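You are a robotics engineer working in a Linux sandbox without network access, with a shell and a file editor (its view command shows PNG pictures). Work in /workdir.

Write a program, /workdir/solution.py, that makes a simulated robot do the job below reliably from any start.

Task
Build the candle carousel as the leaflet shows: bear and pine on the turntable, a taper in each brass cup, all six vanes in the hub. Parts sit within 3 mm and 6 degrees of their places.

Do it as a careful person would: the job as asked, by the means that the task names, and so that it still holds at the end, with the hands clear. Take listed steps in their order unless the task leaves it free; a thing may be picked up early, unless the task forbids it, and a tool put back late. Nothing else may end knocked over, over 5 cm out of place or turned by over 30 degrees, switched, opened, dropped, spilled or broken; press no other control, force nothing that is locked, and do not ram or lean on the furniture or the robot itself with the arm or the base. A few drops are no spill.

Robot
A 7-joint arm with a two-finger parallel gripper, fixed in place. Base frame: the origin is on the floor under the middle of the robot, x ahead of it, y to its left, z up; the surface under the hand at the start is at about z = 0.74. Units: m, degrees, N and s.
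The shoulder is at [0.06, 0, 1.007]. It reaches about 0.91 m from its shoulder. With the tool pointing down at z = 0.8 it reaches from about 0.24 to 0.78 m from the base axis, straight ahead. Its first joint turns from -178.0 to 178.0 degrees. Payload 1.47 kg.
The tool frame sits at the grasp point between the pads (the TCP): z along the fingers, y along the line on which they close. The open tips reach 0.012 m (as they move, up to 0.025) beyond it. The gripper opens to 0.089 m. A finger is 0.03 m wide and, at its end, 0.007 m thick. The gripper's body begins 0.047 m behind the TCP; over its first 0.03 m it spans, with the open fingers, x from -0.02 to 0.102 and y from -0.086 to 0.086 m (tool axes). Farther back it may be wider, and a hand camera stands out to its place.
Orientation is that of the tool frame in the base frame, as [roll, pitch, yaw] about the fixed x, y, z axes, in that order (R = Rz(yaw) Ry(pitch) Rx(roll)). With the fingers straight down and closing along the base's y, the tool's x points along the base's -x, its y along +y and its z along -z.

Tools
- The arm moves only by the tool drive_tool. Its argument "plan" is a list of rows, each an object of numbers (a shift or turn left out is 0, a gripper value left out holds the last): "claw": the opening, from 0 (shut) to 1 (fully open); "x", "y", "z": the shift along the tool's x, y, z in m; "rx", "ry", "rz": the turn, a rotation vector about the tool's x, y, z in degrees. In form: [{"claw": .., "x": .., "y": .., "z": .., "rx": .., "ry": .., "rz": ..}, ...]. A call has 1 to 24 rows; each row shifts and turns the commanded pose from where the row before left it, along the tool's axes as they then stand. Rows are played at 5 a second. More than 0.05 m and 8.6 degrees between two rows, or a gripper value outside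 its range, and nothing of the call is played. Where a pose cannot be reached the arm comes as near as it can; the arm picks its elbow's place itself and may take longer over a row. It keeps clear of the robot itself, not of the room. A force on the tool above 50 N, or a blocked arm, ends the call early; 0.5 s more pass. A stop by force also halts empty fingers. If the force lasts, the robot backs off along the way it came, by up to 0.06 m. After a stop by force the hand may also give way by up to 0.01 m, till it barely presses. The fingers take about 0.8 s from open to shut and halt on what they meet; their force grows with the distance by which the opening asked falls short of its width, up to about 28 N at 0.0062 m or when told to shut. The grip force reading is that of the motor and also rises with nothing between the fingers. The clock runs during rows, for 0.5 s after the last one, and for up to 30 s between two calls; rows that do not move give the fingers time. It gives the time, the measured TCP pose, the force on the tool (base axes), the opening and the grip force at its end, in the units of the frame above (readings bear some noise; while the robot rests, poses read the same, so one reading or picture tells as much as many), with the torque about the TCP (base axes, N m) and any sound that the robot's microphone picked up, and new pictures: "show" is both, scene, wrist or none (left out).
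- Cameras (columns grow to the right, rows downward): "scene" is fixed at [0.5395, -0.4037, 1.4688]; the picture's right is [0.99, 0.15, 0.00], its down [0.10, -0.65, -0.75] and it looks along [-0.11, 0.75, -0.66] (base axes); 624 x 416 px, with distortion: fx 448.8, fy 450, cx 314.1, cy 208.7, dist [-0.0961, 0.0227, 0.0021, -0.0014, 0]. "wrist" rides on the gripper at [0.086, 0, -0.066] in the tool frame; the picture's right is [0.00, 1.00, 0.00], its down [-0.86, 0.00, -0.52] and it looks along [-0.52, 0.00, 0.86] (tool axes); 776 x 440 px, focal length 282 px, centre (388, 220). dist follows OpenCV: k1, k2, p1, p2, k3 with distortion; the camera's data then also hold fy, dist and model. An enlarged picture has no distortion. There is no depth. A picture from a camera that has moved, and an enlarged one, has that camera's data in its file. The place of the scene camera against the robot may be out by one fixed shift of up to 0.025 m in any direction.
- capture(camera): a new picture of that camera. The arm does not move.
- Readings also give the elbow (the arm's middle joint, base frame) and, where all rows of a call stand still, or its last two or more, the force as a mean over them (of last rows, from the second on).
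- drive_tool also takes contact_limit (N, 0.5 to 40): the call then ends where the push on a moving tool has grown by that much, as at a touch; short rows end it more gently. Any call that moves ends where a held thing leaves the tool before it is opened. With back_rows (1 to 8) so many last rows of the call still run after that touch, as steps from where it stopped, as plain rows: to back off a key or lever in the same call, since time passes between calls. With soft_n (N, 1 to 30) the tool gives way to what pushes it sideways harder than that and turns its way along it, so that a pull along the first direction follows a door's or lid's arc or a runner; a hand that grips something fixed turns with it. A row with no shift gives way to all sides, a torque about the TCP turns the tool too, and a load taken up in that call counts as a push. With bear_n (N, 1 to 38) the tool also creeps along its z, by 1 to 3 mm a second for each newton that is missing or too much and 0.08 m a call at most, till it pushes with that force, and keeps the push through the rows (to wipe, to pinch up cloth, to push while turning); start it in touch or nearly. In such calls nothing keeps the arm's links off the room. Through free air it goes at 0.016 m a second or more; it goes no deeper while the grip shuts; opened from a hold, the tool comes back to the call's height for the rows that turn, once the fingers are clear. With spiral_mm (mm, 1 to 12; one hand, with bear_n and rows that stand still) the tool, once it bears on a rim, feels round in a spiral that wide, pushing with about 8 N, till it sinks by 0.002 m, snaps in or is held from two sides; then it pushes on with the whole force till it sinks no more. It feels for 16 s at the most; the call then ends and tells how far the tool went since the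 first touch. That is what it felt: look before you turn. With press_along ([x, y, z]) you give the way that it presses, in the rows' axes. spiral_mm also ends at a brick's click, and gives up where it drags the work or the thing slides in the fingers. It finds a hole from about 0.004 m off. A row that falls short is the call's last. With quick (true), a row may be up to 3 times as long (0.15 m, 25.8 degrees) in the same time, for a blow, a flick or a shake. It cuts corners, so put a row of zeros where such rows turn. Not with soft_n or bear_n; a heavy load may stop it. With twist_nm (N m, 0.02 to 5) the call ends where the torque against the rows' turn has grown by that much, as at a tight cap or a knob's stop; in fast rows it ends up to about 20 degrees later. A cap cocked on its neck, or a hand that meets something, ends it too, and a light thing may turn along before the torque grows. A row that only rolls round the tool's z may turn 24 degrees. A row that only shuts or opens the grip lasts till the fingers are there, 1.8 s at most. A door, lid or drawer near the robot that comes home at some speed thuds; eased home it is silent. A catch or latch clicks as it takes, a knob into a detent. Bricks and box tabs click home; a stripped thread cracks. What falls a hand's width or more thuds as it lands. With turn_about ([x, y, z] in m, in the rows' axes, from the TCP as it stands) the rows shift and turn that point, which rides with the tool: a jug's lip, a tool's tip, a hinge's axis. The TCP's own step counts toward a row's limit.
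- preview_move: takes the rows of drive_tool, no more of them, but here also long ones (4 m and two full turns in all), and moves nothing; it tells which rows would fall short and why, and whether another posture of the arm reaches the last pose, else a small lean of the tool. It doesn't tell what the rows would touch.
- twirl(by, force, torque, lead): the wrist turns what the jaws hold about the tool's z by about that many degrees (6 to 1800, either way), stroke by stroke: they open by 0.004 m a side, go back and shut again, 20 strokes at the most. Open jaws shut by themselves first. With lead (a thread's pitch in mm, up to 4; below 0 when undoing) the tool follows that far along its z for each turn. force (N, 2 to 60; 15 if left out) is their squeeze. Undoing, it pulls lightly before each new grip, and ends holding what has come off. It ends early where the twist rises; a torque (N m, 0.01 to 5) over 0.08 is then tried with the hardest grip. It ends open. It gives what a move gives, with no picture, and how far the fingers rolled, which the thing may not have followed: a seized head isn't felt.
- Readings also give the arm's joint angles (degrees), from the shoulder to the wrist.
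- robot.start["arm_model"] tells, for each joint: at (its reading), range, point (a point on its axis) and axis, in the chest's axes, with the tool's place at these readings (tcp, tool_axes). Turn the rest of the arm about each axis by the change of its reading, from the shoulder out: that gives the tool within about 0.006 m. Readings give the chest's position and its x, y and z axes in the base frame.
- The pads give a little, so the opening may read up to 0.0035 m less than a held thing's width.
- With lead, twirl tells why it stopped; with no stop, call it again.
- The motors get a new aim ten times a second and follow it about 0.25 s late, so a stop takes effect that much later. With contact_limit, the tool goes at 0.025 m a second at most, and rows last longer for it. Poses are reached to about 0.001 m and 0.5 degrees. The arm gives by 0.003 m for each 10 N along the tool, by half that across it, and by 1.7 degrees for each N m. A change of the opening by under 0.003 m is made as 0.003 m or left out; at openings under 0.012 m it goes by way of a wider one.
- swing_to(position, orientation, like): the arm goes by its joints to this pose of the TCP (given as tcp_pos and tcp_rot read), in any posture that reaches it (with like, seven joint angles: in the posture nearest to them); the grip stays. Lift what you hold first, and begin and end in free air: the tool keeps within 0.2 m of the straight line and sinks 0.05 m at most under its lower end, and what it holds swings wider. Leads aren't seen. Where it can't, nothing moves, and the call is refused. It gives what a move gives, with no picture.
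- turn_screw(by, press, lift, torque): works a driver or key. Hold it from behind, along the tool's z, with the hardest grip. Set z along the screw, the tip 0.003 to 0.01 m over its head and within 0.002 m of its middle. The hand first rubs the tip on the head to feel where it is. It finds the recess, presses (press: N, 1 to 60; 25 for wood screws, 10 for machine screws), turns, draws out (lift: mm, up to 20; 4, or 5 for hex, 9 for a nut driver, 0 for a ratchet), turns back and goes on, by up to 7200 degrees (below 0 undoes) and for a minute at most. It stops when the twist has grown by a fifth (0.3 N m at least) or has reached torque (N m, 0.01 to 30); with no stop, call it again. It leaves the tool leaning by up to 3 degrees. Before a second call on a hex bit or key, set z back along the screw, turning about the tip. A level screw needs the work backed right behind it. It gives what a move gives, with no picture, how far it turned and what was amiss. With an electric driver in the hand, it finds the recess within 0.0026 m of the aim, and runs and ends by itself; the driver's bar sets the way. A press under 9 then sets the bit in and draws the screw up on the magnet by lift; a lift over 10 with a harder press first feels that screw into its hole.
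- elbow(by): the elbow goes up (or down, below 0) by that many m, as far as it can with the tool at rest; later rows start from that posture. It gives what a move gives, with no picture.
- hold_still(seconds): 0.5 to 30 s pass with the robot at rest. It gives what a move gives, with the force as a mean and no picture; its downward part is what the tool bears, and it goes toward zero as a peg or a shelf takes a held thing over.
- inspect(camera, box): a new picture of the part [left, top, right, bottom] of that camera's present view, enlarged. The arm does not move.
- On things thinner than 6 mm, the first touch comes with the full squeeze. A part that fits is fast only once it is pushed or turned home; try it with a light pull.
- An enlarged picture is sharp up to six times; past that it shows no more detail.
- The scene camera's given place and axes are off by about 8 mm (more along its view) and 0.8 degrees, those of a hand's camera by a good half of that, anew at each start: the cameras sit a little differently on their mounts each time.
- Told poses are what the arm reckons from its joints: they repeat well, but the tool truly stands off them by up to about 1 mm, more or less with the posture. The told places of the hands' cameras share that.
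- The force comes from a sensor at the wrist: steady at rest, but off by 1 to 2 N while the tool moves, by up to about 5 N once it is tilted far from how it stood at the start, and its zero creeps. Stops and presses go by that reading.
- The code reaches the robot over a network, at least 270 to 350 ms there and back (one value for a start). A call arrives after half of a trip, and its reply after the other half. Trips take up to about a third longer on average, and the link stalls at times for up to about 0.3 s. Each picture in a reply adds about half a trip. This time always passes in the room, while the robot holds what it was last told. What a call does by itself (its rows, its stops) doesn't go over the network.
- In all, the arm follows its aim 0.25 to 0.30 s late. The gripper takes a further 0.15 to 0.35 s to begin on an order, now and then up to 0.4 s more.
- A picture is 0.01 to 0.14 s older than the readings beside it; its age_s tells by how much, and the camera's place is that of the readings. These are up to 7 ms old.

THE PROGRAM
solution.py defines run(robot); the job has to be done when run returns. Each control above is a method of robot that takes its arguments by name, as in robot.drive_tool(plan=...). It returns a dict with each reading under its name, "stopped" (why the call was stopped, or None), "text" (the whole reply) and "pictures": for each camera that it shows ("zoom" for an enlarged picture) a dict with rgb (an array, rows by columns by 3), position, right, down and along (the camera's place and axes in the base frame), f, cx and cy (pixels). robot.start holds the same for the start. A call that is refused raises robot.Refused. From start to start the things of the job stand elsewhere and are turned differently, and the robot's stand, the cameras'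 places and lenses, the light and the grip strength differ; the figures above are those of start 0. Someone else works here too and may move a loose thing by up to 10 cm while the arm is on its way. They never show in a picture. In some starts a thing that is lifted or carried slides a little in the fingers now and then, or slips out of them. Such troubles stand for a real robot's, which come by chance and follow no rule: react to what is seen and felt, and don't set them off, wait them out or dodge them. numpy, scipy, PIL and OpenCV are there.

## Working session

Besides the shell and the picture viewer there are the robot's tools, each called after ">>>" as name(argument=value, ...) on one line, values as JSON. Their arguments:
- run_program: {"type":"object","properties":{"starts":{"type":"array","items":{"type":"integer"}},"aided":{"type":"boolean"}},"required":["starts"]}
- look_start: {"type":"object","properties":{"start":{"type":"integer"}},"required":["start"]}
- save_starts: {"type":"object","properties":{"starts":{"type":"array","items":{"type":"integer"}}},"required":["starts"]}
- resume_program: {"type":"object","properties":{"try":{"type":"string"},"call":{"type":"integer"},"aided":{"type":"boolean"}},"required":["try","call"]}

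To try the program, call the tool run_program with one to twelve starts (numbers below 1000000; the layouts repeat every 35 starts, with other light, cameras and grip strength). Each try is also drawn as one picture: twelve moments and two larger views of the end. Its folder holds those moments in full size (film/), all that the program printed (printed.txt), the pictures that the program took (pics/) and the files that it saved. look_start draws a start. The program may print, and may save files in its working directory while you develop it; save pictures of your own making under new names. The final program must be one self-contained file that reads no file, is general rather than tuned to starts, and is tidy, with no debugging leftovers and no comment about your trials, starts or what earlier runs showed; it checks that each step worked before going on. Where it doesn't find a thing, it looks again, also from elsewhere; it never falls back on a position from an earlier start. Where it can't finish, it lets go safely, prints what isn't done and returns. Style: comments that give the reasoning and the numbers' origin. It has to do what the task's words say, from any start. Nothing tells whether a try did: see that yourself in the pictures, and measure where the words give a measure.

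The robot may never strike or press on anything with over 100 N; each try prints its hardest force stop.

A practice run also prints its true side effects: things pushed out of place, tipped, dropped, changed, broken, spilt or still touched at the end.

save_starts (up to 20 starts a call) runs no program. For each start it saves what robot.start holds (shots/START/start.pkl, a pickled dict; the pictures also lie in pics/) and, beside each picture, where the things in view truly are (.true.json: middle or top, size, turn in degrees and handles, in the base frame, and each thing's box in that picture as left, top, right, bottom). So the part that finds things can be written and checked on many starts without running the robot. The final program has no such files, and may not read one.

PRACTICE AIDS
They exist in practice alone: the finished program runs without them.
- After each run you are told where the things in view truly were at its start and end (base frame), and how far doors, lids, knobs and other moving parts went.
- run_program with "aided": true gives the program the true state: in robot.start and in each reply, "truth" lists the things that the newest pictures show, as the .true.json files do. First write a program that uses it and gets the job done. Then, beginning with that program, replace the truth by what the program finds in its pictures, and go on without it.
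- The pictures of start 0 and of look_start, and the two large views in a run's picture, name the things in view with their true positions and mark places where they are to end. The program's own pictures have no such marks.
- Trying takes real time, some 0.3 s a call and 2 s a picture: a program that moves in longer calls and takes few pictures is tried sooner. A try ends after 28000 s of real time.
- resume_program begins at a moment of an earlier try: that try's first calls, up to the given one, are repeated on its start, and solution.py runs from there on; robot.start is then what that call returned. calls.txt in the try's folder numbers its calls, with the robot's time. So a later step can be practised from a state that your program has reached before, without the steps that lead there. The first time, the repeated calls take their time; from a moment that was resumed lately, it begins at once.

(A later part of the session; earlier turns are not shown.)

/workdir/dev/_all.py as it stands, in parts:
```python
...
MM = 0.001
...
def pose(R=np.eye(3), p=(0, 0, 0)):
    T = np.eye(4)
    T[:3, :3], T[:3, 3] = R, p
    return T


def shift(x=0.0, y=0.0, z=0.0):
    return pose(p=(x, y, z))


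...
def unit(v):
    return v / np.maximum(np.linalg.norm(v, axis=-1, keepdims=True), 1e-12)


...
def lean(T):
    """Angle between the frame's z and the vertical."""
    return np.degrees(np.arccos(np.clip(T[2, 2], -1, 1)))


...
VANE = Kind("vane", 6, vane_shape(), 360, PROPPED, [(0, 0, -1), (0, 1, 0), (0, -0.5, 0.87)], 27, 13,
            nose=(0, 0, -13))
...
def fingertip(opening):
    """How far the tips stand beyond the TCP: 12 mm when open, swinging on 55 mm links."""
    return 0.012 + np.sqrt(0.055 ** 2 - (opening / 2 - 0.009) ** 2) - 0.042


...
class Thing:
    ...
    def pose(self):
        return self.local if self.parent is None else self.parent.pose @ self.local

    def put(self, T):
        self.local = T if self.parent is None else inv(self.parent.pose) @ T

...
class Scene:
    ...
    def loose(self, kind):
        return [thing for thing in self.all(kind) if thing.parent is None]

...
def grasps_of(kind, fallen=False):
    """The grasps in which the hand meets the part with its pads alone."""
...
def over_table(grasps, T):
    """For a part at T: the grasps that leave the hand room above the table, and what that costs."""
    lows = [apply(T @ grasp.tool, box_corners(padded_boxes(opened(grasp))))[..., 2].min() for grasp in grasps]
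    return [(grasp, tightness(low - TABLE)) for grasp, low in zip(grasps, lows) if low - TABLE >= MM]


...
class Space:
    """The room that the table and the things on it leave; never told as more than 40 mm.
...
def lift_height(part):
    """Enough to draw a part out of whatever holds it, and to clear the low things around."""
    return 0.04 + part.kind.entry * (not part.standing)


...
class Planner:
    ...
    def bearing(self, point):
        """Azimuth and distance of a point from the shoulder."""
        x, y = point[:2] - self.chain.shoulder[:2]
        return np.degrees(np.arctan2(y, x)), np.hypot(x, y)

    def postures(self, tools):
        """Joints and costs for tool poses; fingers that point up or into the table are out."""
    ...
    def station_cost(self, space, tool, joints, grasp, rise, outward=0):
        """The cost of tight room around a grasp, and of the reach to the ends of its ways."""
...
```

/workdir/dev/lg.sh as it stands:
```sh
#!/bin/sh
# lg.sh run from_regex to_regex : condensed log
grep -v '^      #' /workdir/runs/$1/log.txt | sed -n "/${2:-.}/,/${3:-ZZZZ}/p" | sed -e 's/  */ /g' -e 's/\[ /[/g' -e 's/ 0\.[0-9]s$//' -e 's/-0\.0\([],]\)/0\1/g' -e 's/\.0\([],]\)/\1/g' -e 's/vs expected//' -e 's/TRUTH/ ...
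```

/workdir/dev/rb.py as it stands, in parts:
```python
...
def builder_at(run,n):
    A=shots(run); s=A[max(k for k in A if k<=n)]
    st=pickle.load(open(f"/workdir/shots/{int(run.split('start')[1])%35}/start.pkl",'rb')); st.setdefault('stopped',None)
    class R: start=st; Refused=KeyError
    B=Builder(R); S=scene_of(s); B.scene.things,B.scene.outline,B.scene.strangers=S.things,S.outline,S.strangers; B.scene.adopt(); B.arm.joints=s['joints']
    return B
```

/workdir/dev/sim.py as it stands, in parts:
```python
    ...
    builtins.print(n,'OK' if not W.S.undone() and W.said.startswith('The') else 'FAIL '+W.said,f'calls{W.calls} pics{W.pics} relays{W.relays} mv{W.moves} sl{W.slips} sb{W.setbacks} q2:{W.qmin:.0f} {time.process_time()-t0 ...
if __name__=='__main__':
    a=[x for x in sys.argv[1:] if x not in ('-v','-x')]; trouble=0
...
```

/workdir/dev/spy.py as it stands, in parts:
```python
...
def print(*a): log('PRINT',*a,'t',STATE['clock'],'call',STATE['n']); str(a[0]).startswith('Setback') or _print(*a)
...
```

```bash
cd /workdir; sed -n 1,420p src/90_builder.py
```

```text
# ---------------------------------------------------------------------------
# Building
# ---------------------------------------------------------------------------

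# Where to try (mm, along and across the camera's line of sight) if a part lands on its seat's
# rim: the tightest fit, a figure's, has 1.3 mm of play, and a picture tells least along its sight.
TRIES = ((0, 0), (0, 0), (1.3, 0), (-1.3, 0), (0, 1.3), (0, -1.3), (2.6, 0), (-2.6, 0))
# Thirteen parts, some taken twice, and room for mishaps; so many rounds in vain end the work.
ROUNDS, PATIENCE = 80, 18
# Of the task's 6 degrees, 2 are kept for the error in measuring how a figure is turned.
CROOKED = 4


class Builder:
    def __init__(self, robot):
        self.arm, self.scene = Arm(robot), Scene()
        self.planner = Planner(self.arm, self.scene)
        self.lookout = Lookout(robot, self.planner)
        # A refused call, or a fit that has too little to go on, is a setback like any other.
        self.setbacks = (Setback, robot.Refused, ValueError)

    def build(self):
        """Work through the leaflet; after any setback, look at everything anew."""
        known, idle = False, 0
        for _ in range(ROUNDS):
            idle += 1
            if idle > PATIENCE:
                return
            try:
                if self.arm.load:
                    self.deliver(to_seat=False)
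                if not known:
                    self.survey()
                    known = True
                if self.scene.undone():
                    idle *= not self.advance(self.scene.undone()[0])
                    continue
                self.lookout.audit()
                if not self.scene.undone():
                    return
            except self.setbacks as setback:
                print(f"Setback: {setback}.")
                known = False

    def survey(self):
        self.rise()
        try:
            self.lookout.survey()
        except Setback:
            self.level_base()
            raise

    def level_base(self):
        """If the bare base has been left aslant, lift it by its pin and set it down flat."""
        arm, scene, base = self.arm, self.scene, self.scene.one(BASE)
        if base is None or scene.children(base):
            return
        self.planner.travel(self.planner.view_point(base.cloud, [base], 0.28, []))
        if not scene.base_is_aslant(self.lookout.picture()):
            return
        # The pads cover the upper 34 mm of the pin; wide open, they forgive a poor aim.
        upright, wide = shift(z=0.07) @ pointing_down(self.planner.bearing(base.centre)[0]), 0.05

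        def on_pin():
            return pose(turn(np.cross(UP, base.pose[:3, 2])), base.pose[:3, 3]) @ upright

        arm.grip(wide)
        self.planner.travel(hover_over(on_pin()), on_pin())
        if not scene.base_is_aslant(self.lookout.picture()):
            return
        arm.move(on_pin() @ shift(z=-STANDOFF))
        if not arm.move(on_pin(), 5 * MM, contact_limit=TOUCH):
            arm.grip(0)
        if 3 * MM < arm.opening < 8 * MM:
            home = base.pose if self.lookout.flat_base is None else self.lookout.flat_base
            back = rot("z", wrap(heading(home) - heading(base.pose), BASE.period))
            # Its weight of 7 N counts as a push while it is taken up.
            if not arm.move(shift(z=0.06) @ arm.aim, 5 * MM, contact_limit=5 * TOUCH):
                arm.move(shift(*home[:2, 3], TABLE + 0.05) @ back @ upright, 5 * MM, contact_limit=TOUCH)
            arm.move(shift(z=-0.065) @ arm.aim, 2.5 * MM, contact_limit=TOUCH)
        arm.grip(wide)
        self.draw_back(arm.aim)

    def rise(self):
        """Lift the empty hand to the survey's height, in the upright posture that plans count on."""
        arm, chain = self.arm, self.arm.chain
        if not self.scene.things:
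            arm.move(shift(z=max(0, 1.1 - arm.aim[2, 3])) @ arm.aim)
        azimuth = self.planner.bearing(arm.pose[:3, 3])[0]
        tool = (shift(*chain.shoulder[:2], 1.1) @ rot("z", azimuth) @ shift(0.45)
                @ pointing_down(np.clip(-np.degrees(arm.joints[6]), -120, 120)))
        if self.scene.things:
            self.planner.travel(tool)
        else:
            arm.swing(tool, chain.inverse(tool)[0][0])
        # Nearly shut, the fingers hide the least of the picture.
        arm.grip(0.02)

    def advance(self, kind):
        """Move one part for this step. Tells whether it is now built in."""
        part = self.choose(kind)
        views = self.lookout.study(part)
        if not part.parent:
            self.carry(part, views, to_seat=part.kind is kind)
        if part.parent and part.kind in (BEAR, PINE):
            self.true_up(part)
        return part.parent is not None

    def carry(self, part, views, to_seat):
        """Take a part to its seat if that is asked and can be done, or else to a better place."""
        plan = self.planner.plan(part, to_seat)
        if plan.grasp is None:
            self.push(part, views)
            return
        tool = part.pose @ plan.grasp.tool
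        with self.planner.attempt(tool):
            self.take(part, plan.grasp, views)
            self.deliver(to_seat)
        if plan.goal.home and not part.parent:
            self.planner.shunned += [tool, plan.goal.pose @ plan.grasp.hold]

    def true_up(self, figure):
        """A foot that brushes its ring spins the turntable under the figure, by 1.5 degrees for each
        millimetre. So measure its heading from close by, and set it in anew if that is poor."""
        for _ in range(2):
            views, parent, seat = self.lookout.study(figure), figure.parent, figure.seat
            if parent and figure.misfit(parent.pose @ seat)[1] < CROOKED:
                return
            figure.attach(None)
            if self.planner.plan(figure).grasp is None:
                figure.attach(parent, seat)
                return
            self.carry(figure, views, to_seat=True)
            if not figure.parent:
                return

    def choose(self, kind):
        """The part of this kind that is easiest to take, or else another that is in its way."""
        parts = self.scene.loose(kind)
        if not parts:
            raise Setback(f"no loose {kind.name} is to be seen")
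        free = [part for part in parts if not self.scene.lying_on(part)]
        plans, space = [self.planner.plan(part) for part in free], Space(self.scene, *free)
        # What the hub's vanes will come to hang over goes first.
        costs = [plan.cost - 100 * bool(plan.grasp and space.roofs(part.pose @ plan.grasp.tool, plan.grasp))
                 for part, plan in zip(free, plans)]
        if min(costs, default=np.inf) < np.inf:
            return free[np.argmin(costs)]
        # Clear away what lies on them, else draw one out from under it, else make room beside them.
        tree = cKDTree(np.vstack([part.cloud for part in parts]))
        near = [other for step in STEPS if step is not kind for other in self.scene.loose(step)
                if tree.query(other.cloud)[0].min() < 0.04]
        covers = [cover for part in parts for cover in self.scene.lying_on(part)]
        return next((part for part in covers + parts + near
                     if self.planner.plan(part, to_seat=part.kind is kind).grasp),
                    min(covers + parts, key=lambda part: bool(self.scene.host(part))))

    def push(self, part, views):
        """Push a part that leaves the pads no room into the open, with the shut fingertips."""
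        arm, name, before = self.arm, part.kind.name, part.centre
        strokes = [] if self.scene.host(part) else itertools.islice(self.planner.strokes(part), 0, 40, 3)
        for stroke in strokes:
            tool = self.planner.push_start(part, stroke)
            if tool is not None:
                break
        else:
            raise Setback(f"there is no way to take the {name}")
        arm.grip(0)
        with self.planner.attempt(tool):
            self.planner.travel(shift(z=0.05) @ tool, tool)
            views.append(self.lookout.picture(part.corners))
            if not self.lookout.confirm(part, views) or np.linalg.norm(part.centre - before) > 3 * MM:
                raise Setback(f"the {name} is not where it was")
            # The parts weigh under a newton, so anything that can be felt is a jam.
            blocked = (arm.move(tool, 5 * MM, contact_limit=TOUCH)
                       or arm.move(shift(*stroke) @ tool, 4 * MM, contact_limit=TOUCH))
            arm.move(shift(*0.05 * UP - 3 * MM * unit(stroke)) @ arm.aim, 0.01)
            if blocked:
                self.planner.jams.append((before, unit(stroke)))
                raise Setback(f"the {name} cannot be pushed that way")
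        part.put(shift(*stroke - 6 * MM * unit(stroke)) @ part.pose)

    def take(self, part, grasp, views):
        arm, name, planned = self.arm, part.kind.name, part.pose @ grasp.tool
        arm.grip(opened(grasp))
        self.planner.travel(hover_over(planned), planned)
        views.append(self.lookout.picture(part.corners))
        if not self.lookout.confirm(part, views) or gap(planned, part.pose @ grasp.tool)[0] > 6 * MM:
            raise Setback(f"the {name} is not where it was")
        tool = part.pose @ grasp.tool
        arm.move(tool @ shift(z=-STANDOFF))
        arm.move(tool, 5 * MM, contact_limit=1.5 * TOUCH)
        miss = (inv(arm.pose) @ tool)[:3, 3]
        if np.linalg.norm(miss) > 2.5 * MM:
            self.draw_back(tool)
            raise Setback(f"something was in the way to the {name}")
        arm.grip(0)
        if not 0.55 * grasp.width < arm.opening < grasp.width + 2.5 * MM:
            arm.grip(max(opened(grasp), arm.opening + GAP))
            self.draw_back(tool)
            raise Setback(f"the fingers did not shut on the {name}")
        by_shank = part.kind is VANE and abs(grasp.tool[0, 1]) < 0.5
        hold = shift(miss[0], 0, miss[2]) @ inv(squared(grasp.tool, arm.opening) if by_shank else grasp.tool)
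        self.lift(part, hold)
        # A vane only stays put in the fingers within about 11 degrees of flat on its shank.
        part.firm = grasp.firm and (part.kind is not VANE or abs(part.local[1, 1]) > 0.98)

    def lift(self, part, hold):
        """Lift a part that has just been gripped, and see that it alone has come up."""
        arm, host, rise = self.arm, self.scene.host(part), shift(z=lift_height(part))
        gripped = eased = arm.aim
        if host and part.kind is VANE:
            # Its blade's weight cocks the peg by 5 degrees; set upright, it slides out freely.
            peg = part.pose @ shift(z=-6 * MM)
            eased = peg @ rot("y", -4) @ inv(peg) @ gripped
        self.scene.things.remove(part)
        part.parent, part.local, part.firm = arm, hold, False
        arm.load, self.lookout.expected_hold = part, hold
        if not arm.follow([eased, *between(eased, rise @ eased, 5 * MM)], contact_limit=2.5 * TOUCH):
            view = self.lookout.picture(part.corners)
            self.lookout.check_hold(view)
            if not (host and self.lookout.came_along(host, view, rise @ eased @ inv(gripped))):
                return
        arm.move(gripped, 3 * MM, contact_limit=TOUCH)
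        self.let_go()
        raise Setback(f"the {part.kind.name} is caught on something")

    def draw_back(self, tool):
        """Back along the fingers and then up, as far as the arm reaches."""
        poses = np.array([*between(self.arm.aim, tool @ shift(z=-STANDOFF), 8 * MM), hover_over(tool)])
        self.arm.follow(poses[self.arm.chain.inverse(poses, self.arm.joints)[1] > -90])

    def let_go(self, parent=None, seat=None):
        part, self.arm.load = self.arm.load, None
        part.attach(parent, seat)
        self.scene.things.append(part)
        self.arm.grip(self.arm.opening + 2 * GAP)
        self.draw_back(self.arm.aim)

    def deliver(self, to_seat):
        """Bring the held part to a seat, planning anew whenever that has moved; else put it down."""
        part = self.arm.load
        for count in range(6):
            goal = self.planner.plan(part, to_seat and count < 5).goal
            if goal is None:
                raise Setback(f"there is no place for the {part.kind.name}")
            tool = goal.pose @ inv(part.local)
            with self.planner.attempt(tool):
                if goal.home is None:
                    return self.put_down(tool, goal.rise)
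                if self.approach(goal):
                    return self.insert(goal)
            if nearly(tool, self.over(goal, 0)):
                self.planner.shunned.append(tool)

    def put_down(self, tool, rise):
        part = self.arm.load
        self.planner.travel(shift(z=rise) @ tool, tool)
        self.arm.move(shift(z=-MM) @ tool, 2.5 * MM, contact_limit=TOUCH)
        self.let_go()
        # It now falls onto the side that is nearest to how it was held, keeping its heading.
        rest = max(part.kind.rests, key=lambda T: T[2, :3] @ part.pose[2, :3])
        rest = rot("z", heading(part.pose @ inv(rest))) @ rest
        part.put(shift(*(part.centre - apply(rest, part.kind.shape.centre))[:2], TABLE) @ rest)

    def place_of(self, goal):
        """The goal's pose as its parent now stands."""
        return goal.home[0].pose @ goal.home[1] @ goal.spin

    def over(self, goal, rise):
        """The tool pose that holds the part so high over its seat."""
        place = self.place_of(goal)
        along_seat = min(rise, self.arm.load.kind.entry)
        return (raised(rise, goal.outward) @ shift(z=-along_seat) @ place @ shift(z=along_seat)
                @ inv(self.arm.load.local))

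    def aim_at(self, goal, views):
        """Look at the part and its seat together. Tells whether both are still as planned."""
        part, parent = self.arm.load, goal.home[0]
        around = np.linalg.norm(parent.cloud - goal.pose[:3, 3], axis=1) < part.kind.shape.radius + 0.045
        views.append(self.lookout.picture(np.r_[part.corners, parent.cloud[around]]))
        before = self.over(goal, 0)
        self.lookout.check_hold(views[-1])
        return self.lookout.confirm(parent, views) and nearly(before, self.over(goal, 0))

    def approach(self, goal):
        """Come down over the seat in stages, with a look at each: someone may move the carousel.
        Tells whether the part now hangs just over its seat."""
        arm, low, planned = self.arm, self.arm.load.kind.entry + 0.01, self.over(goal, 0)
        rises = np.linspace(goal.rise, low, 2 + int((goal.rise - low) / 0.07))
        rises = rises[self.planner.reach([self.over(goal, rise) for rise in rises], planned)[1] > 1]
        if not len(rises):
            return False
        high, views = self.over(goal, rises[0]), []
        self.planner.travel(high, planned)
        self.lookout.find_carousel(goal.home[0])
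        if not nearly(planned, self.over(goal, 0)):
            return False
        if not nearly(high, arm.pose):
            self.planner.travel(high, planned)
        for rise in rises:
            blocked = rise < rises[0] and arm.move(self.over(goal, rise), 5 * MM, contact_limit=TOUCH)
            if blocked or not self.aim_at(goal, views):
                arm.move(high, 0.02)
                self.lookout.find_carousel(goal.home[0])
                return False
        return True

    def insert(self, goal):
        """Lower the part into its seat by touch, let go, and see that it sits there."""
        arm, part, (parent, seat) = self.arm, self.arm.load, goal.home
        entry, sight = part.kind.entry, rot("z", heading(arm.pose))
        for along, across in TRIES:
            aside = shift(*apply(sight, (along * MM, across * MM, 0)))
            arm.settle(aside @ self.over(goal, entry + 3 * MM))
            # Rows of 1.5 mm go at 7.5 mm/s; a stop comes 0.25 s late, which adds about 6 N.
            down = (self.over(goal, -2 * MM) - self.over(goal, entry + 3 * MM))[:3, 3]
            arm.move(shift(*down) @ arm.aim, 1.5 * MM, contact_limit=TOUCH)
            # On the rim, the part would stand as high as its entry: 5.7 mm for a figure, more for others.
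            if (inv(self.place_of(goal)) @ part.pose)[2, 3] < max(2.8 * MM, entry / 3):
                break
            arm.move(self.over(goal, entry + 0.01), 4 * MM)
            if not self.aim_at(goal, []):
                arm.move(shift(z=0.02) @ arm.aim, 0.01)
                raise Setback(f"the seat of the {part.kind.name} has moved")
        else:
            raise Setback(f"the {part.kind.name} does not go into its seat")
        part.put(self.place_of(goal))
        self.let_go(parent, seat)
        views = [self.lookout.picture(np.r_[part.corners, apply(part.pose, level(circle(0.045, 8), 0))])]
        self.scene.refit(parent, views)
        if self.scene.refit(part, views).support < 0.55 or not part.sits_in(parent, seat):
            self.lookout.study(part)

    def finish(self):
        """Leave the hand empty and clear of everything, and tell what is not done."""
        for step in (self.lower_load, self.rise):
            try:
                step()
            except self.setbacks as setback:
                print(f"Setback: {setback}.")
        undone = [kind.name for kind in self.scene.undone()]
        print(f"Not built in: {', '.join(undone)}." if undone else "The carousel is built.")

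    def lower_load(self):
        """Put a part that is still held on the table, or at least lower it onto what is below."""
        try:
            if self.arm.load:
                self.deliver(to_seat=False)
        finally:
            if self.arm.load:
                drop = self.arm.load.corners[:, 2].min() - TABLE
                self.arm.move(shift(z=-drop) @ self.arm.aim, 3 * MM, contact_limit=TOUCH)
                self.let_go()


def nearly(A, B):
    """Whether a tool pose is so near to another that the room planned for it still holds."""
    return bool(np.all(np.less(gap(A, B), (8 * MM, 8))))


def run(robot):
    builder = Builder(robot)
    builder.build()
    builder.finish()
```

```bash
cd /workdir; cat dev/rb.py; cat dev/u6.py; dev/lg.sh 030_start395 600 680 | cut -c1-220; ls runs/036_start500; cat runs/036_start500/printed.txt | head -40
```

```text
from ov import *
def builder_at(run,n):
    A=shots(run); s=A[max(k for k in A if k<=n)]
    st=pickle.load(open(f"/workdir/shots/{int(run.split('start')[1])%35}/start.pkl",'rb')); st.setdefault('stopped',None)
    class R: start=st; Refused=KeyError
    B=Builder(R); S=scene_of(s); B.scene.things,B.scene.outline,B.scene.strangers=S.things,S.outline,S.strangers; B.scene.adopt(); B.arm.joints=s['joints']
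    return B
from lib import *
import re,collections
S=collections.defaultdict(lambda:[0,[]])
for f in sorted(glob.glob('/workdir/runs/0[23][0-9]_start*/log.txt')):
    if int(f.split('/')[3][:3])<20: continue
    L=open(f).read().splitlines(); last=None
    for i,l in enumerate(L):
        m=re.match(r'    plan vane cost \S+ \S+ grasp \[(.*?)\] \[(.*?)\] w(\S+)',l)
        if m: last=m
        if l=='  take' and last and L[i-1].startswith('    plan vane'):
            p=np.array(eval(last[1]))*MM; R=Rotation.from_euler('xyz',eval(last[2]),degrees=True).as_matrix(); w=float(last[3])*MM
            if abs(R[0,1])>.5: continue
            tip=p+R[:,2]*fingertip(w); depth=(tip-(np.array([20,0,6])*MM))[1:]@unit(R[1:,2])/np.linalg.norm(R[1:,2])
            roll=np.degrees(np.arctan2(R[1,2],-R[2,2]))
            out=''
            for k in L[i+1:i+16]:
                if k.startswith('PRINT Setback'): out=k[15:60]; break
                if k.startswith('    hold'): break
            key=(abs(round(roll)),min((3.5,2,.5),key=lambda d:abs(d-depth*1e3)))
            if 'not where' in out: continue
            S[key][0]+=1
            if out: S[key][1].append(f.split('/')[3][:3]+':'+f.split('/')[3][9:]+' '+('shut' if 'shut' in out else 'slip' if 'slip' in out else out[4:25]))
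for k in sorted(S): print(k,S[k][0],S[k][1])
calls.txt
film
film.png
pics
printed.txt
solution.py
Setback: the fingers did not shut on the vane.
Setback: the vane slipped out of the fingers.
Setback: the fingers did not shut on the vane.
Setback: the fingers did not shut on the vane.
Setback: the fingers did not shut on the vane.
Setback: the fingers did not shut on the vane.
Setback: there is no way to take the vane.
Setback: there is no way to take the vane.
Setback: there is no way to take the vane.
Setback: there is no way to take the vane.
Setback: there is no way to take the vane.
Setback: there is no way to take the vane.
Setback: there is no way to take the vane.
Setback: there is no way to take the vane.
Setback: there is no way to take the vane.
Setback: there is no way to take the vane.
Setback: there is no way to take the vane.
Setback: there is no way to take the vane.
Not built in: vane.
```

```bash
cd /workdir; sed -n 1,260p src/40_arm.py
```

```text
# ---------------------------------------------------------------------------
# The hand and the arm
# ---------------------------------------------------------------------------

FULL_OPENING = 0.089
# The force reading is off by 1 to 2 N on the move, so a touch counts from twice that.
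TOUCH = 4
# The hand camera in the tool frame, as given with the robot (it looks 31 degrees inward).
MOUNT = shift(0.0865, 0, -0.0663) @ rot("y", -31.1) @ rot("z", 90)
# The mast of the robot's stand, from the shoulder; the arm's links stop 0.11 m short of it.
MAST, MAST_GAP = np.array([-0.16, 0.14]), 0.11


def fingertip(opening):
    """How far the tips stand beyond the TCP: 12 mm when open, swinging on 55 mm links."""
    return 0.012 + np.sqrt(0.055 ** 2 - (opening / 2 - 0.009) ** 2) - 0.042


def hand_boxes(opening):
    """Boxes (low corner, high corner) round the half of the hand with y >= 0."""
    y, z = opening / 2 / MM, fingertip(opening) / MM
    return MM * np.array([
        [(-15, y, z - 40), (15, y + 7, z)],                     # pad
        [(-9, y, z - 52), (9, y + 13, z - 8)],                  # plate behind it
        [(-14, y, z - 52), (14, y + 20, z - 35)],               # its hinge
        [(-16, 0, -47), (16, y + 32, z - 46)],                  # links, widening upward
        [(-16, 0, -105), (16, min(y + 53, 87), z - 54)],
        [(-20, 0, -80), (20, 52, -47)],                         # housing
        [(-28, 0, -152), (28, 52, -77)],
        [(-50, 0, -125), (0, 20, -83)],                         # connector
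        [(75, 0, -94), (114, 14, -55)],                         # camera
        [(0, 0, -160), (100, 20, -85)],                         # its bracket
        [(-46, 0, -290), (46, 46, -150)]])                      # wrist


def box_clearance(boxes, points):
    """Distance from the boxes, mirrored in y, to each point (tool frame); below 0 within."""
    folded = np.c_[points[:, 0], np.abs(points[:, 1]), points[:, 2]][:, None]
    low = np.where(boxes[:, 0] == 0, -1, boxes[:, 0]) * (0, 1, 0) + boxes[:, 0] * (1, 0, 1)
    outside = np.maximum(low - folded, folded - boxes[:, 1])
    return (np.sqrt((np.maximum(outside, 0) ** 2).sum(2)) + np.minimum(outside.max(2), 0)).min(1)


def box_corners(boxes):
    """Eight corners of each box and of its mirror image."""
    pick = np.array(list(itertools.product((0, 1), repeat=3)))
    corners = boxes[:, pick, np.arange(3)]
    return np.r_[corners, corners * (1, -1, 1)]


def pointing_down(yaw, tilt=0.0):
    """Tool axes with x towards `yaw` and the fingers tilted from straight down towards it."""
    return rot("z", yaw) @ rot("x", 180) @ rot("y", tilt)


class Kinematics:
    """The arm's chain from robot.start, for many postures at once (radians)."""

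    def __init__(self, start):
        model, chest = start["arm_model"], np.array(start["chest position"])
        self.zero, self.limits = np.radians(model["at"]), np.radians(model["range"])
        self.points, self.axes = model["point"] + chest, unit(np.array(model["axis"]))
        self.tool = pose(Rotation.from_matrix(np.transpose(model["tool_axes"])).as_matrix(),
                         model["tcp"] + chest)
        self.shoulder = self.points[1]
        # Narrower than the joints allow: the elbow stays over the stand and upright; the arm is
        # straight with joint 4 near 22 and folded at 170; a forearm rolled far is near a flip; a
        # wrist bent farther brings the camera against the forearm.
        self.limits[1:6] = np.radians([(-48, 110), (-55, 55), (27, 168), (-88, 88), (-80, 140)])

    def forward(self, q):
        """Tool poses, and a point on and the direction of each joint's axis."""
        R, t = np.tile(np.eye(3), (len(q), 1, 1)), np.zeros((len(q), 3))
        points, axes = np.zeros((2, len(q), 7, 3))
        for j in range(7):
            points[:, j], axes[:, j] = R @ self.points[j] + t, R @ self.axes[j]
            R = R @ Rotation.from_rotvec(np.outer(q[:, j] - self.zero[j], self.axes[j])).as_matrix()
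            t = points[:, j] - R @ self.points[j]
        T = np.tile(np.eye(4), (len(q), 1, 1))
        T[:, :3, :3], T[:, :3, 3] = R, t
        return T @ self.tool, points, axes

    def inverse(self, poses, seed=None, upright=True):
        """Elbow-up postures for the poses (unless upright: those nearest to the seed), and the room
        left to the nearest limit (degrees; 2 mm from the mast count as one)."""
        poses = np.reshape(poses, (-1, 4, 4))
        if seed is None:
            wrist = poses[:, :3, 3] - 0.25 * poses[:, :3, 2] - self.shoulder
            q = np.tile(np.radians([0, 25, 0, 85, 0, 60, 0]), (len(poses), 1))
            q[:, 0] = np.arctan2(wrist[:, 1], wrist[:, 0])
            left = np.swapaxes(self.forward(q)[0], 1, 2)[:, :3, :3] @ poses[:, :3, :3]
            q[:, 6] = np.arctan2(left[:, 1, 0] - left[:, 0, 1], left[:, 0, 0] + left[:, 1, 1])
        else:
            q = np.array(seed, float) * np.ones((len(poses), 1))
        # A faint pull keeps the elbow upright (joint 3) and the forearm unrolled (joint 5), and a
        # stronger one keeps joint 1 from turning the upper arm towards the mast.
        pull, farthest = np.array([0, 0, 2e-4, 0, 2e-5, 0, 0]), np.radians(95) * np.eye(7)[0]
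        for step in range(24):
            T, points, axes = self.forward(q)
            miss = np.c_[poses[:, :3, 3] - T[:, :3, 3],
                         0.2 * turn_vector(poses[:, :3, :3] @ np.swapaxes(T[:, :3, :3], 1, 2))]
            J = np.concatenate([np.cross(axes, T[:, None, :3, 3] - points), 0.2 * axes], 2)
            weight = (pull + 1e-3 * (q > farthest) * (farthest > 0)) * (upright and step < 18)
            change = np.linalg.solve(J @ np.swapaxes(J, 1, 2) + (weight + 1e-4)[:, None] * np.eye(7),
                                     J @ miss[..., None] - (weight * (q - farthest))[..., None])[..., 0]
            q += change / np.maximum(1, np.abs(change).max(1) / 0.4)[:, None]
            q[:, 3] = np.maximum(q[:, 3], np.radians(23))
        if seed is None:
            q[:, 6] = wrap(q[:, 6], 2 * np.pi)
        room = np.degrees(np.minimum(q - self.limits[:, 0], self.limits[:, 1] - q)).min(1)
        links = np.concatenate([np.linspace(points[:, j], points[:, j + 2], 8) for j in (1, 3)])
        apart = np.linalg.norm(links[..., :2] - self.shoulder[:2] - MAST, axis=2).min(0)
        room = np.minimum(room, (apart - MAST_GAP) / (2 * MM))
        # With joints 2 and 6 both near 0 the arm is singular, and rows throw it about.
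        room = np.minimum(room, np.degrees(np.hypot(q[:, 1], q[:, 5])) - 15)
        return q, np.where(np.linalg.norm(miss, axis=1) < MM, room, -99)

    def swings(self, start, end):
        """Postures that cut a way by the joints into short swings. Where the tool would stray 0.2 m
        from the straight line or sink 0.05 m, swing_to makes for some other posture; these keep
        within 0.4 of both."""
        track = self.forward(np.linspace(start, end, 9))[0][:, :3, 3]
        line = np.linspace(track[0], track[-1], 9)
        if (np.linalg.norm(track - line, axis=1).max() < 0.08 and track[:, 2].min() > line[:, 2].min() - 0.02
                and np.abs(end - start).max() < np.radians(120)):
            return [end]
        return self.swings(start, (start + end) / 2) + self.swings((start + end) / 2, end)

    def link_spheres(self, q):
        """Centres of 60 mm spheres that cover the forearm and the wrist."""
        points = self.forward(q)[1]
        share = np.linspace(0, 1, 7)[:, None]
        forearm = points[:, None, 3] * (1 - share) + points[:, None, 5] * share
        return np.concatenate([forearm, points[:, None, 5:7].mean(2)], 1)


def between(A, B, step=0.04):
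    """Poses along the straight line from A (left out) to B, within a row's limits."""
    distance, angle = gap(A, B)
    count = int(max(1, np.ceil(distance / step), np.ceil(angle / 8)))
    change = np.r_[B[:3, 3] - A[:3, 3], turn_vector(B[:3, :3] @ A[:3, :3].T)]
    return [nudge(A, change * (k + 1) / count) for k in range(count)]


class Arm:
    """Moves the tool. Rows count from the commanded pose, so that is tracked as `aim`.

    The tool stands off its told pose by up to 1 mm, with the posture. Each picture tells
    where it is by the camera's reckoning, and `error` carries that on to the moves nearby.
    """

    def __init__(self, robot):
        self.robot, self.chain = robot, Kinematics(robot.start)
        self.load, self.error = None, np.eye(4)
        self.slips = []  # where parts have left the fingers
        self.note(robot.start)
        self.aim = self.pose

    def note(self, reply):
        self.pose = pose(Rotation.from_euler("xyz", reply["tcp_rot"], degrees=True).as_matrix(),
                         reply["tcp_pos"]) @ self.error
        self.joints, self.opening = np.radians(reply["joint angles"]), reply["width"]
        return reply["stopped"]

    def correct(self, tool):
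        change = inv(self.pose) @ tool
        self.pose, self.aim, self.error = tool, self.aim @ change, self.error @ change

    def follow(self, poses, **options):
        """Play the poses as rows. Tells whether a touch ended them early."""
        poses = [T for A, B in zip([self.aim, *poses], poses) for T in between(A, B, 0.045)]
        for first in range(0, len(poses), 24):
            batch, rows = poses[first:first + 24], []
            for A, B in zip([self.aim, *batch], batch):
                step = inv(A) @ B
                values = np.r_[step[:3, 3], np.degrees(turn_vector(step[:3, :3]))]
                rows.append(dict(zip(("x", "y", "z", "rx", "ry", "rz"), values.tolist())))
            stopped = self.note(self.robot.drive_tool(plan=rows, **options))
            if stopped:
                # The aim stays on the rows' line, as far along it as the tool got.
                line = [T for A, B in zip([self.aim, *batch], batch) for T in between(A, B, MM / 4)]
                batch = [min(line, key=lambda T: np.dot(gap(T, self.pose), (1, 0.002)))]
            if self.arrive(batch[-1], stopped, "contact_limit" in options):
                return True
        return False

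    def arrive(self, aim, stopped, feeling=False):
        """Take stock after a move. Beyond the joints' dead band (1 mm, 0.5 degrees) the
        reading is trusted over the tracked aim, whose small errors add up on long ways."""
        distance, angle = gap(aim, self.pose)
        self.aim = pose((self.pose if angle > 0.8 else aim)[:3, :3],
                        (self.pose if distance > 1.5 * MM else aim)[:3, 3])
        if self.load and ("left" in str(stopped) or self.opening < 3 * MM):
            name, self.load = self.load.kind.name, None
            self.slips.append(self.pose[:3, 3])
            raise Setback(f"the {name} slipped out of the fingers")
        if (stopped and not feeling) or distance > 12 * MM or angle > 4:
            raise Setback(f"the arm fell short: {stopped or 'out of reach'}")
        return bool(stopped)

    def move(self, goal, step=0.04, **options):
        return self.follow(between(self.aim, goal, step) + [goal], **options)

    def settle(self, goal):
        """Come closer over or under the goal than the joints' dead band allows in one move."""
        self.move(goal, 4 * MM)
        for _ in range(3):
            miss = goal[:3, 3] - self.pose[:3, 3]
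            if np.hypot(*miss[:2]) < 0.35 * MM:
                break
            self.move(shift(*miss[:2]) @ self.aim)

    def swing(self, goal, joints):
        """Go by the joints, which also undoes the elbow's drift; by rows if that is refused."""
        angles = Rotation.from_matrix(goal[:3, :3]).as_euler("xyz", degrees=True)
        try:
            reply = self.robot.swing_to(position=goal[:3, 3].tolist(), orientation=angles.tolist(),
                                        like=np.degrees(joints).tolist())
        except self.robot.Refused:
            way = self.chain.forward(np.linspace(self.joints, joints, 12)[1:-1])[0]
            self.follow([*way, goal])
        else:
            self.error = np.eye(4)
            self.arrive(goal, self.note(reply))
            if np.abs(np.subtract(*self.chain.link_spheres(np.array([self.joints, joints])))).max() > 0.08:
                raise Setback("the arm took another posture than was asked for")

    def grip(self, opening):
        """Open or shut the fingers; the second row gives them time to come to rest."""
        claw = float(np.clip(opening / FULL_OPENING, 0, 1))
        self.note(self.robot.drive_tool(plan=[{"claw": claw}, {"claw": claw}]))

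    def wait(self):
        """Stand still for a moment, to learn whether the load is still there."""
        self.arrive(self.aim, self.note(self.robot.hold_still(seconds=0.5)))
```

```bash
cd /workdir; grep -n -B12 -A6 "did not shut" runs/030_start395/log.txt | cut -c1-240 | head -120; grep -n "vane" runs/036_start500/calls.txt | head -3; tail -5 runs/036_start500/calls.txt
```

```text
1057-    refit vane s0.83 seen3.6/4 moved [ 0.8 -1.1 -1.4] 1.7deg   0.1s
1058-    plan vane cost 16.7 3.4s grasp [16.6, -22.1, 15.9] [113.8, 3.2, 172.7] w14.1 TABLE [141.5, 631.3, 755.4] [-41.1, 8.8, -93.9]
1059-  take
1060-      #614 drive t1214.6 n2 [0.7376, 0.1915, 0.8579] [-179.8, -49.9, 24.3] w0.0221 F[-1.7, -1.6, -2.2] q[1, 39, 10, 108, -29, -17, 13] ''
1061-      #615 swing t1218.0 n0 [0.7613, 0.3484, 0.833] [147.0, -2.1, 121.0] w0.0221 F[-1.4, -1.0, -1.8] q[24, 53, 3, 74, 7, 21, -101] ''
1062-      #616 inspect [237, 162, 515, 320]
1063-    refit vane s0.79 seen4.3/5 moved [ 0.  -0.2  0.5] 0.4deg   0.1s
1064-      #617 drive t1219.8 n2 [0.7624, 0.3473, 0.8132] [147.3, -2.5, 120.9] w0.0221 F[-1.2, -1.1, -1.8] q[23, 55, 4, 73, 7, 20, -102] ''
1065-      #618 drive t1222.7 n10 [0.7827, 0.3623, 0.7762] [147.3, -2.5, 120.9] w0.0221 F[-1.4, -0.9, -1.3] q[24, 66, 3, 60, 6, 22, -101] ''
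1066-      #619 drive t1224.6 n2 [0.7836, 0.3627, 0.7795] [146.8, -2.6, 120.8] w0.0 F[-0.9, -1.3, -0.7] q[24, 65, 4, 60, 6, 22, -101] ''
1067-      #620 drive t1226.4 n2 [0.7837, 0.3628, 0.7796] [146.8, -2.6, 120.8] w0.0221 F[-1.5, -1.1, -1.5] q[24, 65, 4, 60, 6, 22, -101] ''
1068-      #621 drive t1228.8 n7 [0.7633, 0.349, 0.8373] [146.8, -2.6, 120.9] w0.0221 F[-1.2, -1.1, -1.6] q[23, 53, 4, 73, 6, 21, -101] ''
1069:PRINT Setback: the fingers did not shut on the vane. t 1228.8 call 621
1070-      #622 swing t1230.3 n0 [0.7629, 0.3487, 0.9918] [146.9, -2.6, 120.9] w0.0221 F[-1.1, -1.1, -1.8] q[23, 43, 4, 65, 4, 40, -97] ''
1071-      #623 swing t1232.5 n0 [0.463, 0.1999, 1.1] [179.7, -0.1, 127.1] w0.0221 F[-0.4, 0.0, -1.3] q[23, -6, 3, 101, 0, 84, -101] ''
1072-      #624 drive t1233.7 n2 [0.4633, 0.2002, 1.1001] [179.9, 0.0, 127.1] w0.0187 F[-0.6, 0.3, -0.9] q[23, -5, 3, 101, 0, 84, -101] ''
1073-SURVEY t 1233.7
1074-      #625 swing t1236.8 n0 [0.2477, 0.4672, 1.1033] [180.0, -14.7, 68.0] w0.0187 F[-0.7, -0.7, -1.3] q[61, -7, 6, 107, 1, 66, 0] ''
1075-      #626 inspect [0, 0, 776, 440]
1245 2606.0 s inspect
1246 2606.5 s inspect
1247 2617.9 s swing_to
1248 2620.6 s swing_to
1249 2621.9 s drive_tool
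```

View /workdir/runs/036_start500/film.png

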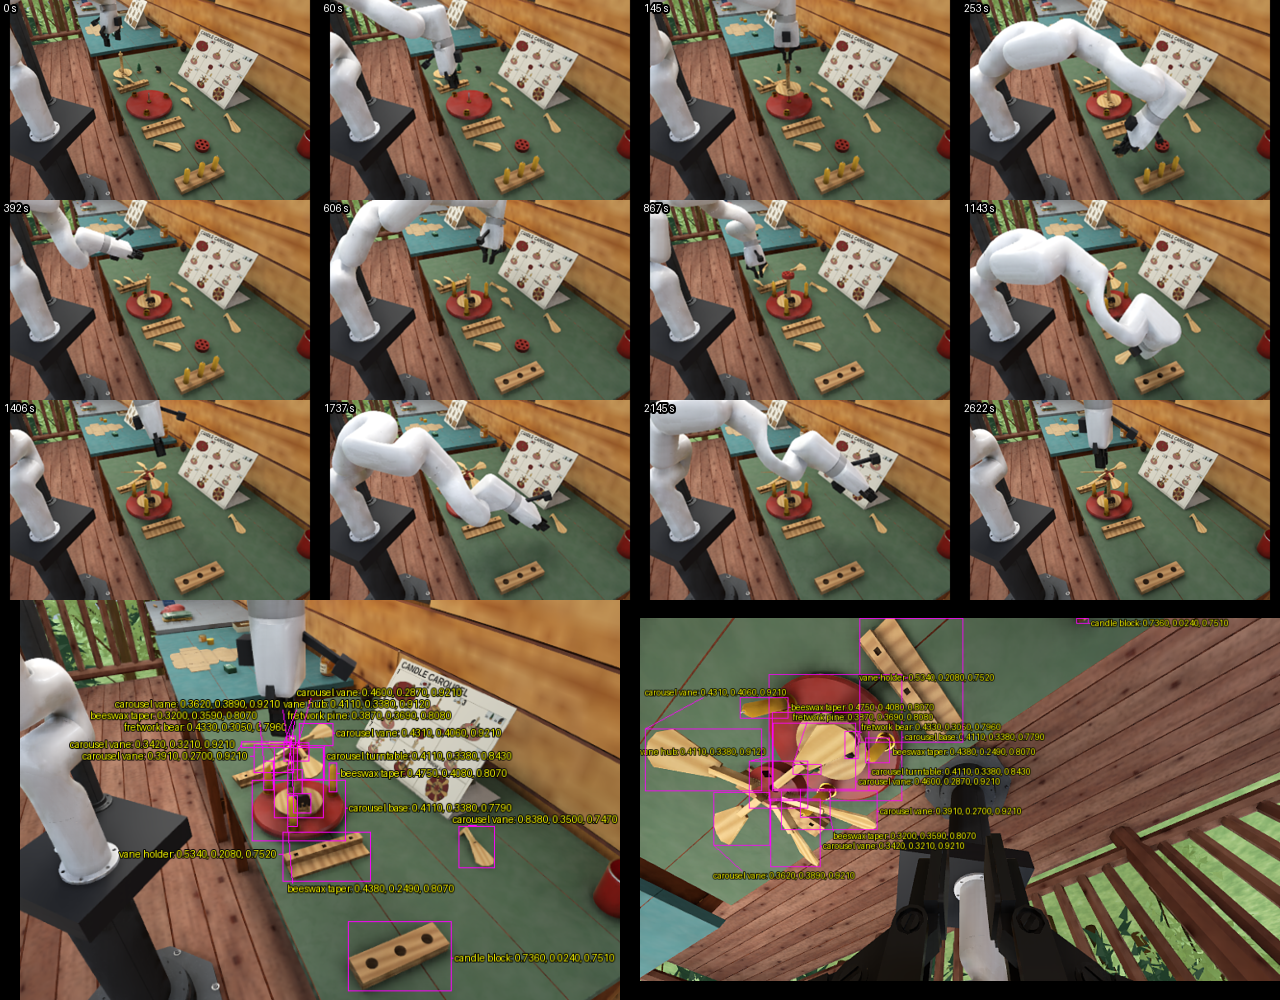

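```bash
cd /workdir; cat > dev/u7.py <<'EOF'
from rb import *
import time
def desc(g):
    R=g.tool[:3,:3]; tip=g.tool[:3,3]+R[:,2]*fingertip(g.width)
    roll=np.degrees(np.arctan2(R[1,2],-R[2,2])); pitch=np.degrees(np.arcsin(R[0,2]))
    depth=(tip-(np.array([20,0,6])*MM))[1:]@unit(R[1:,2])/np.linalg.norm(R[1:,2])
    return f"roll {roll:.0f} pitch {pitch:.0f} depth {depth*1e3:.1f} x {(tip-R[:,2]*depth)[0]*1e3:.0f} camx {R[0,0]:.1f} w{g.width*1e3:.1f} cost {g.cost:.1f}"
if __name__=='__main__':
    B=builder_at('030_start395',613); P=B.planner
    v=max(B.scene.loose(VANE),key=lambda p:P.bearing(p.centre)[1]); p0=v.pose.copy()
    print(v.pose.round(3), P.bearing(v.centre))
    out=unit((v.centre-P.chain.shoulder)*(1,1,0))
    for d in (0,0.01,0.02,0.027,0.04):
        v.put(shift(*out*d)@p0)
        G=over_table(grasps_of(VANE,lean(v.pose)>45),v.pose); sp=Space(B.scene,v)
        tools=v.pose@np.array([g.tool for g,_ in G]); J,C=P.postures(tools)
        rows=[]
        for (g,t),T,j,c in zip(G,tools,J,C):
            if c<np.inf:
                s=P.station_cost(sp,T,j,g,lift_height(v))
                rows.append((g.cost+c+s,desc(g),round(c,1),round(s,1),round(t,1),np.degrees(j).round()))
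        rows.sort(key=lambda r:r[0]); print('out',d,len(rows))
        for r in rows[:14]: print('  %.1f'%r[0],*r[1:])
EOF
OMP_NUM_THREADS=1 dev/py u7.py
```

```text
[[ 0.6  0.6  0.5  0.8]
 [-0.8  0.6  0.2  0.4]
 [-0.2 -0.6  0.8  0.8]
 [ 0.   0.   0.   1. ]] (np.float64(24.7463721793835), np.float64(0.8242276077513226))
out 0 20
  4.4 roll 66 pitch 8 depth 0.5 x 20 camx -1.0 w14.1 cost 4.2 0.1 0.1 0.1 [  25.   66.    2.   58.   10.   25. -103.]
  4.9 roll 66 pitch 8 depth 2.0 x 20 camx -1.0 w14.1 cost 4.1 0.1 0.7 0.7 [  25.   67.    2.   58.   10.   25. -103.]
  5.4 roll 66 pitch 0 depth 0.5 x 20 camx -1.0 w14.1 cost 4.2 0.1 1.1 1.1 [  23.   68.    3.   54.   24.   30. -118.]
  5.9 roll 66 pitch 8 depth 3.5 x 20 camx -1.0 w14.1 cost 3.9 0.1 1.8 1.8 [  25.   67.    2.   57.   10.   25. -103.]
  6.4 roll 66 pitch -8 depth 0.5 x 14 camx -1.0 w14.1 cost 4.4 0.2 1.8 1.8 [  21.   71.    4.   48.   33.   38. -127.]
  6.5 roll 80 pitch 16 depth 0.5 x 24 camx -1.0 w13.2 cost 3.5 0.2 2.9 2.9 [ 30.  64.  -6.  74.  -5.  -2. -80.]
  6.6 roll 66 pitch 0 depth 2.0 x 20 camx -1.0 w14.1 cost 4.1 0.1 2.4 2.4 [  23.   68.    3.   54.   23.   30. -117.]
  6.9 roll 66 pitch 8 depth 0.5 x 20 camx 1.0 w14.1 cost 6.7 0.1 0.1 0.1 [25. 66.  2. 58. 10. 25. 77.]
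  7.4 roll 66 pitch 8 depth 2.0 x 20 camx 1.0 w14.1 cost 6.6 0.1 0.7 0.7 [25. 66.  2. 58. 10. 25. 77.]
  7.4 roll 80 pitch 8 depth 0.5 x 24 camx -1.0 w13.2 cost 3.5 0.2 3.7 3.7 [  20.   64.   11.   73.   11.   -1. -109.]
  7.8 roll 66 pitch 28 depth 0.5 x 24 camx -0.9 w14.1 cost 4.3 0.2 3.3 3.3 [ 32.  68.  -4.  55. -29.  30. -63.]
  7.9 roll 66 pitch 0 depth 0.5 x 20 camx 1.0 w14.1 cost 6.7 0.1 1.1 1.1 [23. 68.  3. 54. 24. 30. 62.]
  8.4 roll 66 pitch 8 depth 3.5 x 20 camx 1.0 w14.1 cost 6.4 0.1 1.8 1.8 [25. 67.  2. 57. 10. 25. 77.]
  8.9 roll 66 pitch -8 depth 0.5 x 14 camx 1.0 w14.1 cost 6.9 0.2 1.8 1.8 [21. 71.  4. 48. 33. 38. 53.]
out 0.01 18
  4.4 roll 66 pitch 8 depth 0.5 x 20 camx -1.0 w14.1 cost 4.2 0.1 0.1 0.1 [  25.   69.    1.   52.    9.   28. -102.]
  4.9 roll 66 pitch 8 depth 2.0 x 20 camx -1.0 w14.1 cost 4.1 0.1 0.7 0.7 [  25.   70.    1.   51.    9.   28. -102.]
  5.4 roll 66 pitch 0 depth 0.5 x 20 camx -1.0 w14.1 cost 4.2 0.1 1.1 1.1 [  23.   72.    3.   47.   22.   33. -116.]
  5.9 roll 66 pitch 8 depth 3.5 x 20 camx -1.0 w14.1 cost 3.9 0.1 1.8 1.8 [  25.   70.    1.   51.    9.   28. -102.]
  6.5 roll 80 pitch 16 depth 0.5 x 24 camx -1.0 w13.2 cost 3.5 0.2 2.9 2.9 [ 29.  66.  -5.  69.  -7.   0. -79.]
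  6.6 roll 66 pitch 0 depth 2.0 x 20 camx -1.0 w14.1 cost 4.1 0.1 2.4 2.4 [  23.   72.    3.   46.   22.   33. -116.]
  6.9 roll 66 pitch 8 depth 0.5 x 20 camx 1.0 w14.1 cost 6.7 0.1 0.1 0.1 [25. 69.  1. 52.  9. 28. 78.]
  6.9 roll 66 pitch -8 depth 0.5 x 14 camx -1.0 w14.1 cost 4.4 0.6 1.9 1.8 [  21.   76.    4.   39.   31.   41. -124.]
  7.4 roll 66 pitch 8 depth 2.0 x 20 camx 1.0 w14.1 cost 6.6 0.1 0.7 0.7 [25. 70.  1. 51.  9. 28. 78.]
  7.4 roll 80 pitch 8 depth 0.5 x 24 camx -1.0 w13.2 cost 3.5 0.2 3.7 3.7 [  22.   66.    9.   69.   15.    1. -112.]
  7.9 roll 66 pitch 0 depth 0.5 x 20 camx 1.0 w14.1 cost 6.7 0.1 1.1 1.1 [23. 72.  3. 47. 22. 33. 64.]
  8.4 roll 66 pitch 8 depth 3.5 x 20 camx 1.0 w14.1 cost 6.4 0.1 1.8 1.8 [25. 70.  1. 51.  9. 28. 78.]
  9.0 roll 80 pitch 16 depth 0.5 x 24 camx 1.0 w13.2 cost 6.0 0.2 2.9 2.9 [ 29.  66.  -5.  69.  -7.   0. 101.]
  9.1 roll 66 pitch 0 depth 2.0 x 20 camx 1.0 w14.1 cost 6.6 0.1 2.4 2.4 [23. 72.  3. 47. 22. 33. 64.]
out 0.02 16
  4.5 roll 66 pitch 8 depth 0.5 x 20 camx -1.0 w14.1 cost 4.2 0.2 0.1 0.1 [  25.   74.    1.   44.    8.   32. -101.]
  5.0 roll 66 pitch 8 depth 2.0 x 20 camx -1.0 w14.1 cost 4.1 0.2 0.7 0.7 [  25.   74.    1.   43.    8.   32. -101.]
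  6.1 roll 66 pitch 8 depth 3.5 x 20 camx -1.0 w14.1 cost 3.9 0.3 1.9 1.8 [  25.   75.    1.   42.    8.   32. -101.]
  6.3 roll 66 pitch 0 depth 0.5 x 20 camx -1.0 w14.1 cost 4.2 0.9 1.2 1.1 [  23.   77.    3.   37.   20.   38. -113.]
  6.5 roll 80 pitch 16 depth 0.5 x 24 camx -1.0 w13.2 cost 3.5 0.2 2.9 2.9 [ 29.  68.  -4.  65.  -8.   2. -78.]
  6.9 roll 66 pitch 8 depth 0.5 x 20 camx 1.0 w14.1 cost 6.7 0.2 0.1 0.1 [25. 74.  1. 44.  8. 32. 79.]
  7.4 roll 80 pitch 8 depth 0.5 x 24 camx -1.0 w13.2 cost 3.5 0.2 3.7 3.7 [  23.   68.    7.   64.   17.    3. -112.]
  7.5 roll 66 pitch 8 depth 2.0 x 20 camx 1.0 w14.1 cost 6.6 0.2 0.7 0.7 [25. 74.  1. 43.  8. 32. 79.]
  7.7 roll 66 pitch 0 depth 2.0 x 20 camx -1.0 w14.1 cost 4.1 1.1 2.6 2.4 [  23.   78.    3.   36.   20.   38. -113.]
  8.6 roll 66 pitch 8 depth 3.5 x 20 camx 1.0 w14.1 cost 6.4 0.3 1.9 1.8 [25. 75.  1. 42.  8. 32. 79.]
  8.8 roll 66 pitch 0 depth 0.5 x 20 camx 1.0 w14.1 cost 6.7 0.8 1.2 1.1 [23. 77.  3. 37. 20. 38. 67.]
  9.0 roll 80 pitch 16 depth 0.5 x 24 camx 1.0 w13.2 cost 6.0 0.2 2.9 2.9 [ 29.  68.  -4.  65.  -8.   2. 102.]
  9.9 roll 80 pitch 8 depth 0.5 x 24 camx 1.0 w13.2 cost 6.0 0.2 3.7 3.7 [23. 68.  7. 64. 17.  3. 68.]
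  10.2 roll 66 pitch 0 depth 2.0 x 20 camx 1.0 w14.1 cost 6.6 1.0 2.6 2.4 [23. 78.  3. 36. 20. 38. 67.]
out 0.027 10
  5.7 roll 66 pitch 8 depth 0.5 x 20 camx -1.0 w14.1 cost 4.2 1.1 0.3 0.1 [  25.   78.    1.   35.    8.   36. -101.]
  6.5 roll 66 pitch 8 depth 2.0 x 20 camx -1.0 w14.1 cost 4.1 1.4 1.0 0.7 [  25.   79.    1.   34.    8.   36. -101.]
  6.5 roll 80 pitch 16 depth 0.5 x 24 camx -1.0 w13.2 cost 3.5 0.2 2.9 2.9 [ 28.  70.  -4.  61.  -9.   4. -78.]
  7.4 roll 80 pitch 8 depth 0.5 x 24 camx -1.0 w13.2 cost 3.5 0.2 3.7 3.7 [  24.   70.    6.   60.   18.    5. -112.]
  8.0 roll 66 pitch 8 depth 3.5 x 20 camx -1.0 w14.1 cost 3.9 1.8 2.2 1.8 [  25.   81.    1.   32.    8.   37. -100.]
  8.1 roll 66 pitch 8 depth 0.5 x 20 camx 1.0 w14.1 cost 6.7 1.1 0.3 0.1 [25. 78.  1. 35.  8. 35. 79.]
  9.0 roll 66 pitch 8 depth 2.0 x 20 camx 1.0 w14.1 cost 6.6 1.4 1.0 0.7 [25. 79.  1. 34.  8. 36. 79.]
  9.0 roll 80 pitch 16 depth 0.5 x 24 camx 1.0 w13.2 cost 6.0 0.2 2.9 2.9 [ 28.  70.  -4.  61.  -9.   4. 102.]
  9.9 roll 80 pitch 8 depth 0.5 x 24 camx 1.0 w13.2 cost 6.0 0.2 3.7 3.7 [24. 70.  6. 60. 18.  5. 68.]
  10.4 roll 66 pitch 8 depth 3.5 x 20 camx 1.0 w14.1 cost 6.4 1.8 2.2 1.8 [25. 80.  1. 32.  8. 37. 80.]
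out 0.04 4
  6.5 roll 80 pitch 16 depth 0.5 x 24 camx -1.0 w13.2 cost 3.5 0.2 2.9 2.9 [ 28.  74.  -3.  53.  -9.   8. -79.]
  7.4 roll 80 pitch 8 depth 0.5 x 24 camx -1.0 w13.2 cost 3.5 0.2 3.7 3.7 [  25.   74.    5.   52.   17.    9. -110.]
  9.0 roll 80 pitch 16 depth 0.5 x 24 camx 1.0 w13.2 cost 6.0 0.2 2.9 2.9 [ 28.  74.  -3.  53.  -9.   8. 101.]
  9.9 roll 80 pitch 8 depth 0.5 x 24 camx 1.0 w13.2 cost 6.0 0.2 3.7 3.7 [25. 74.  5. 53. 17.  9. 70.]
```

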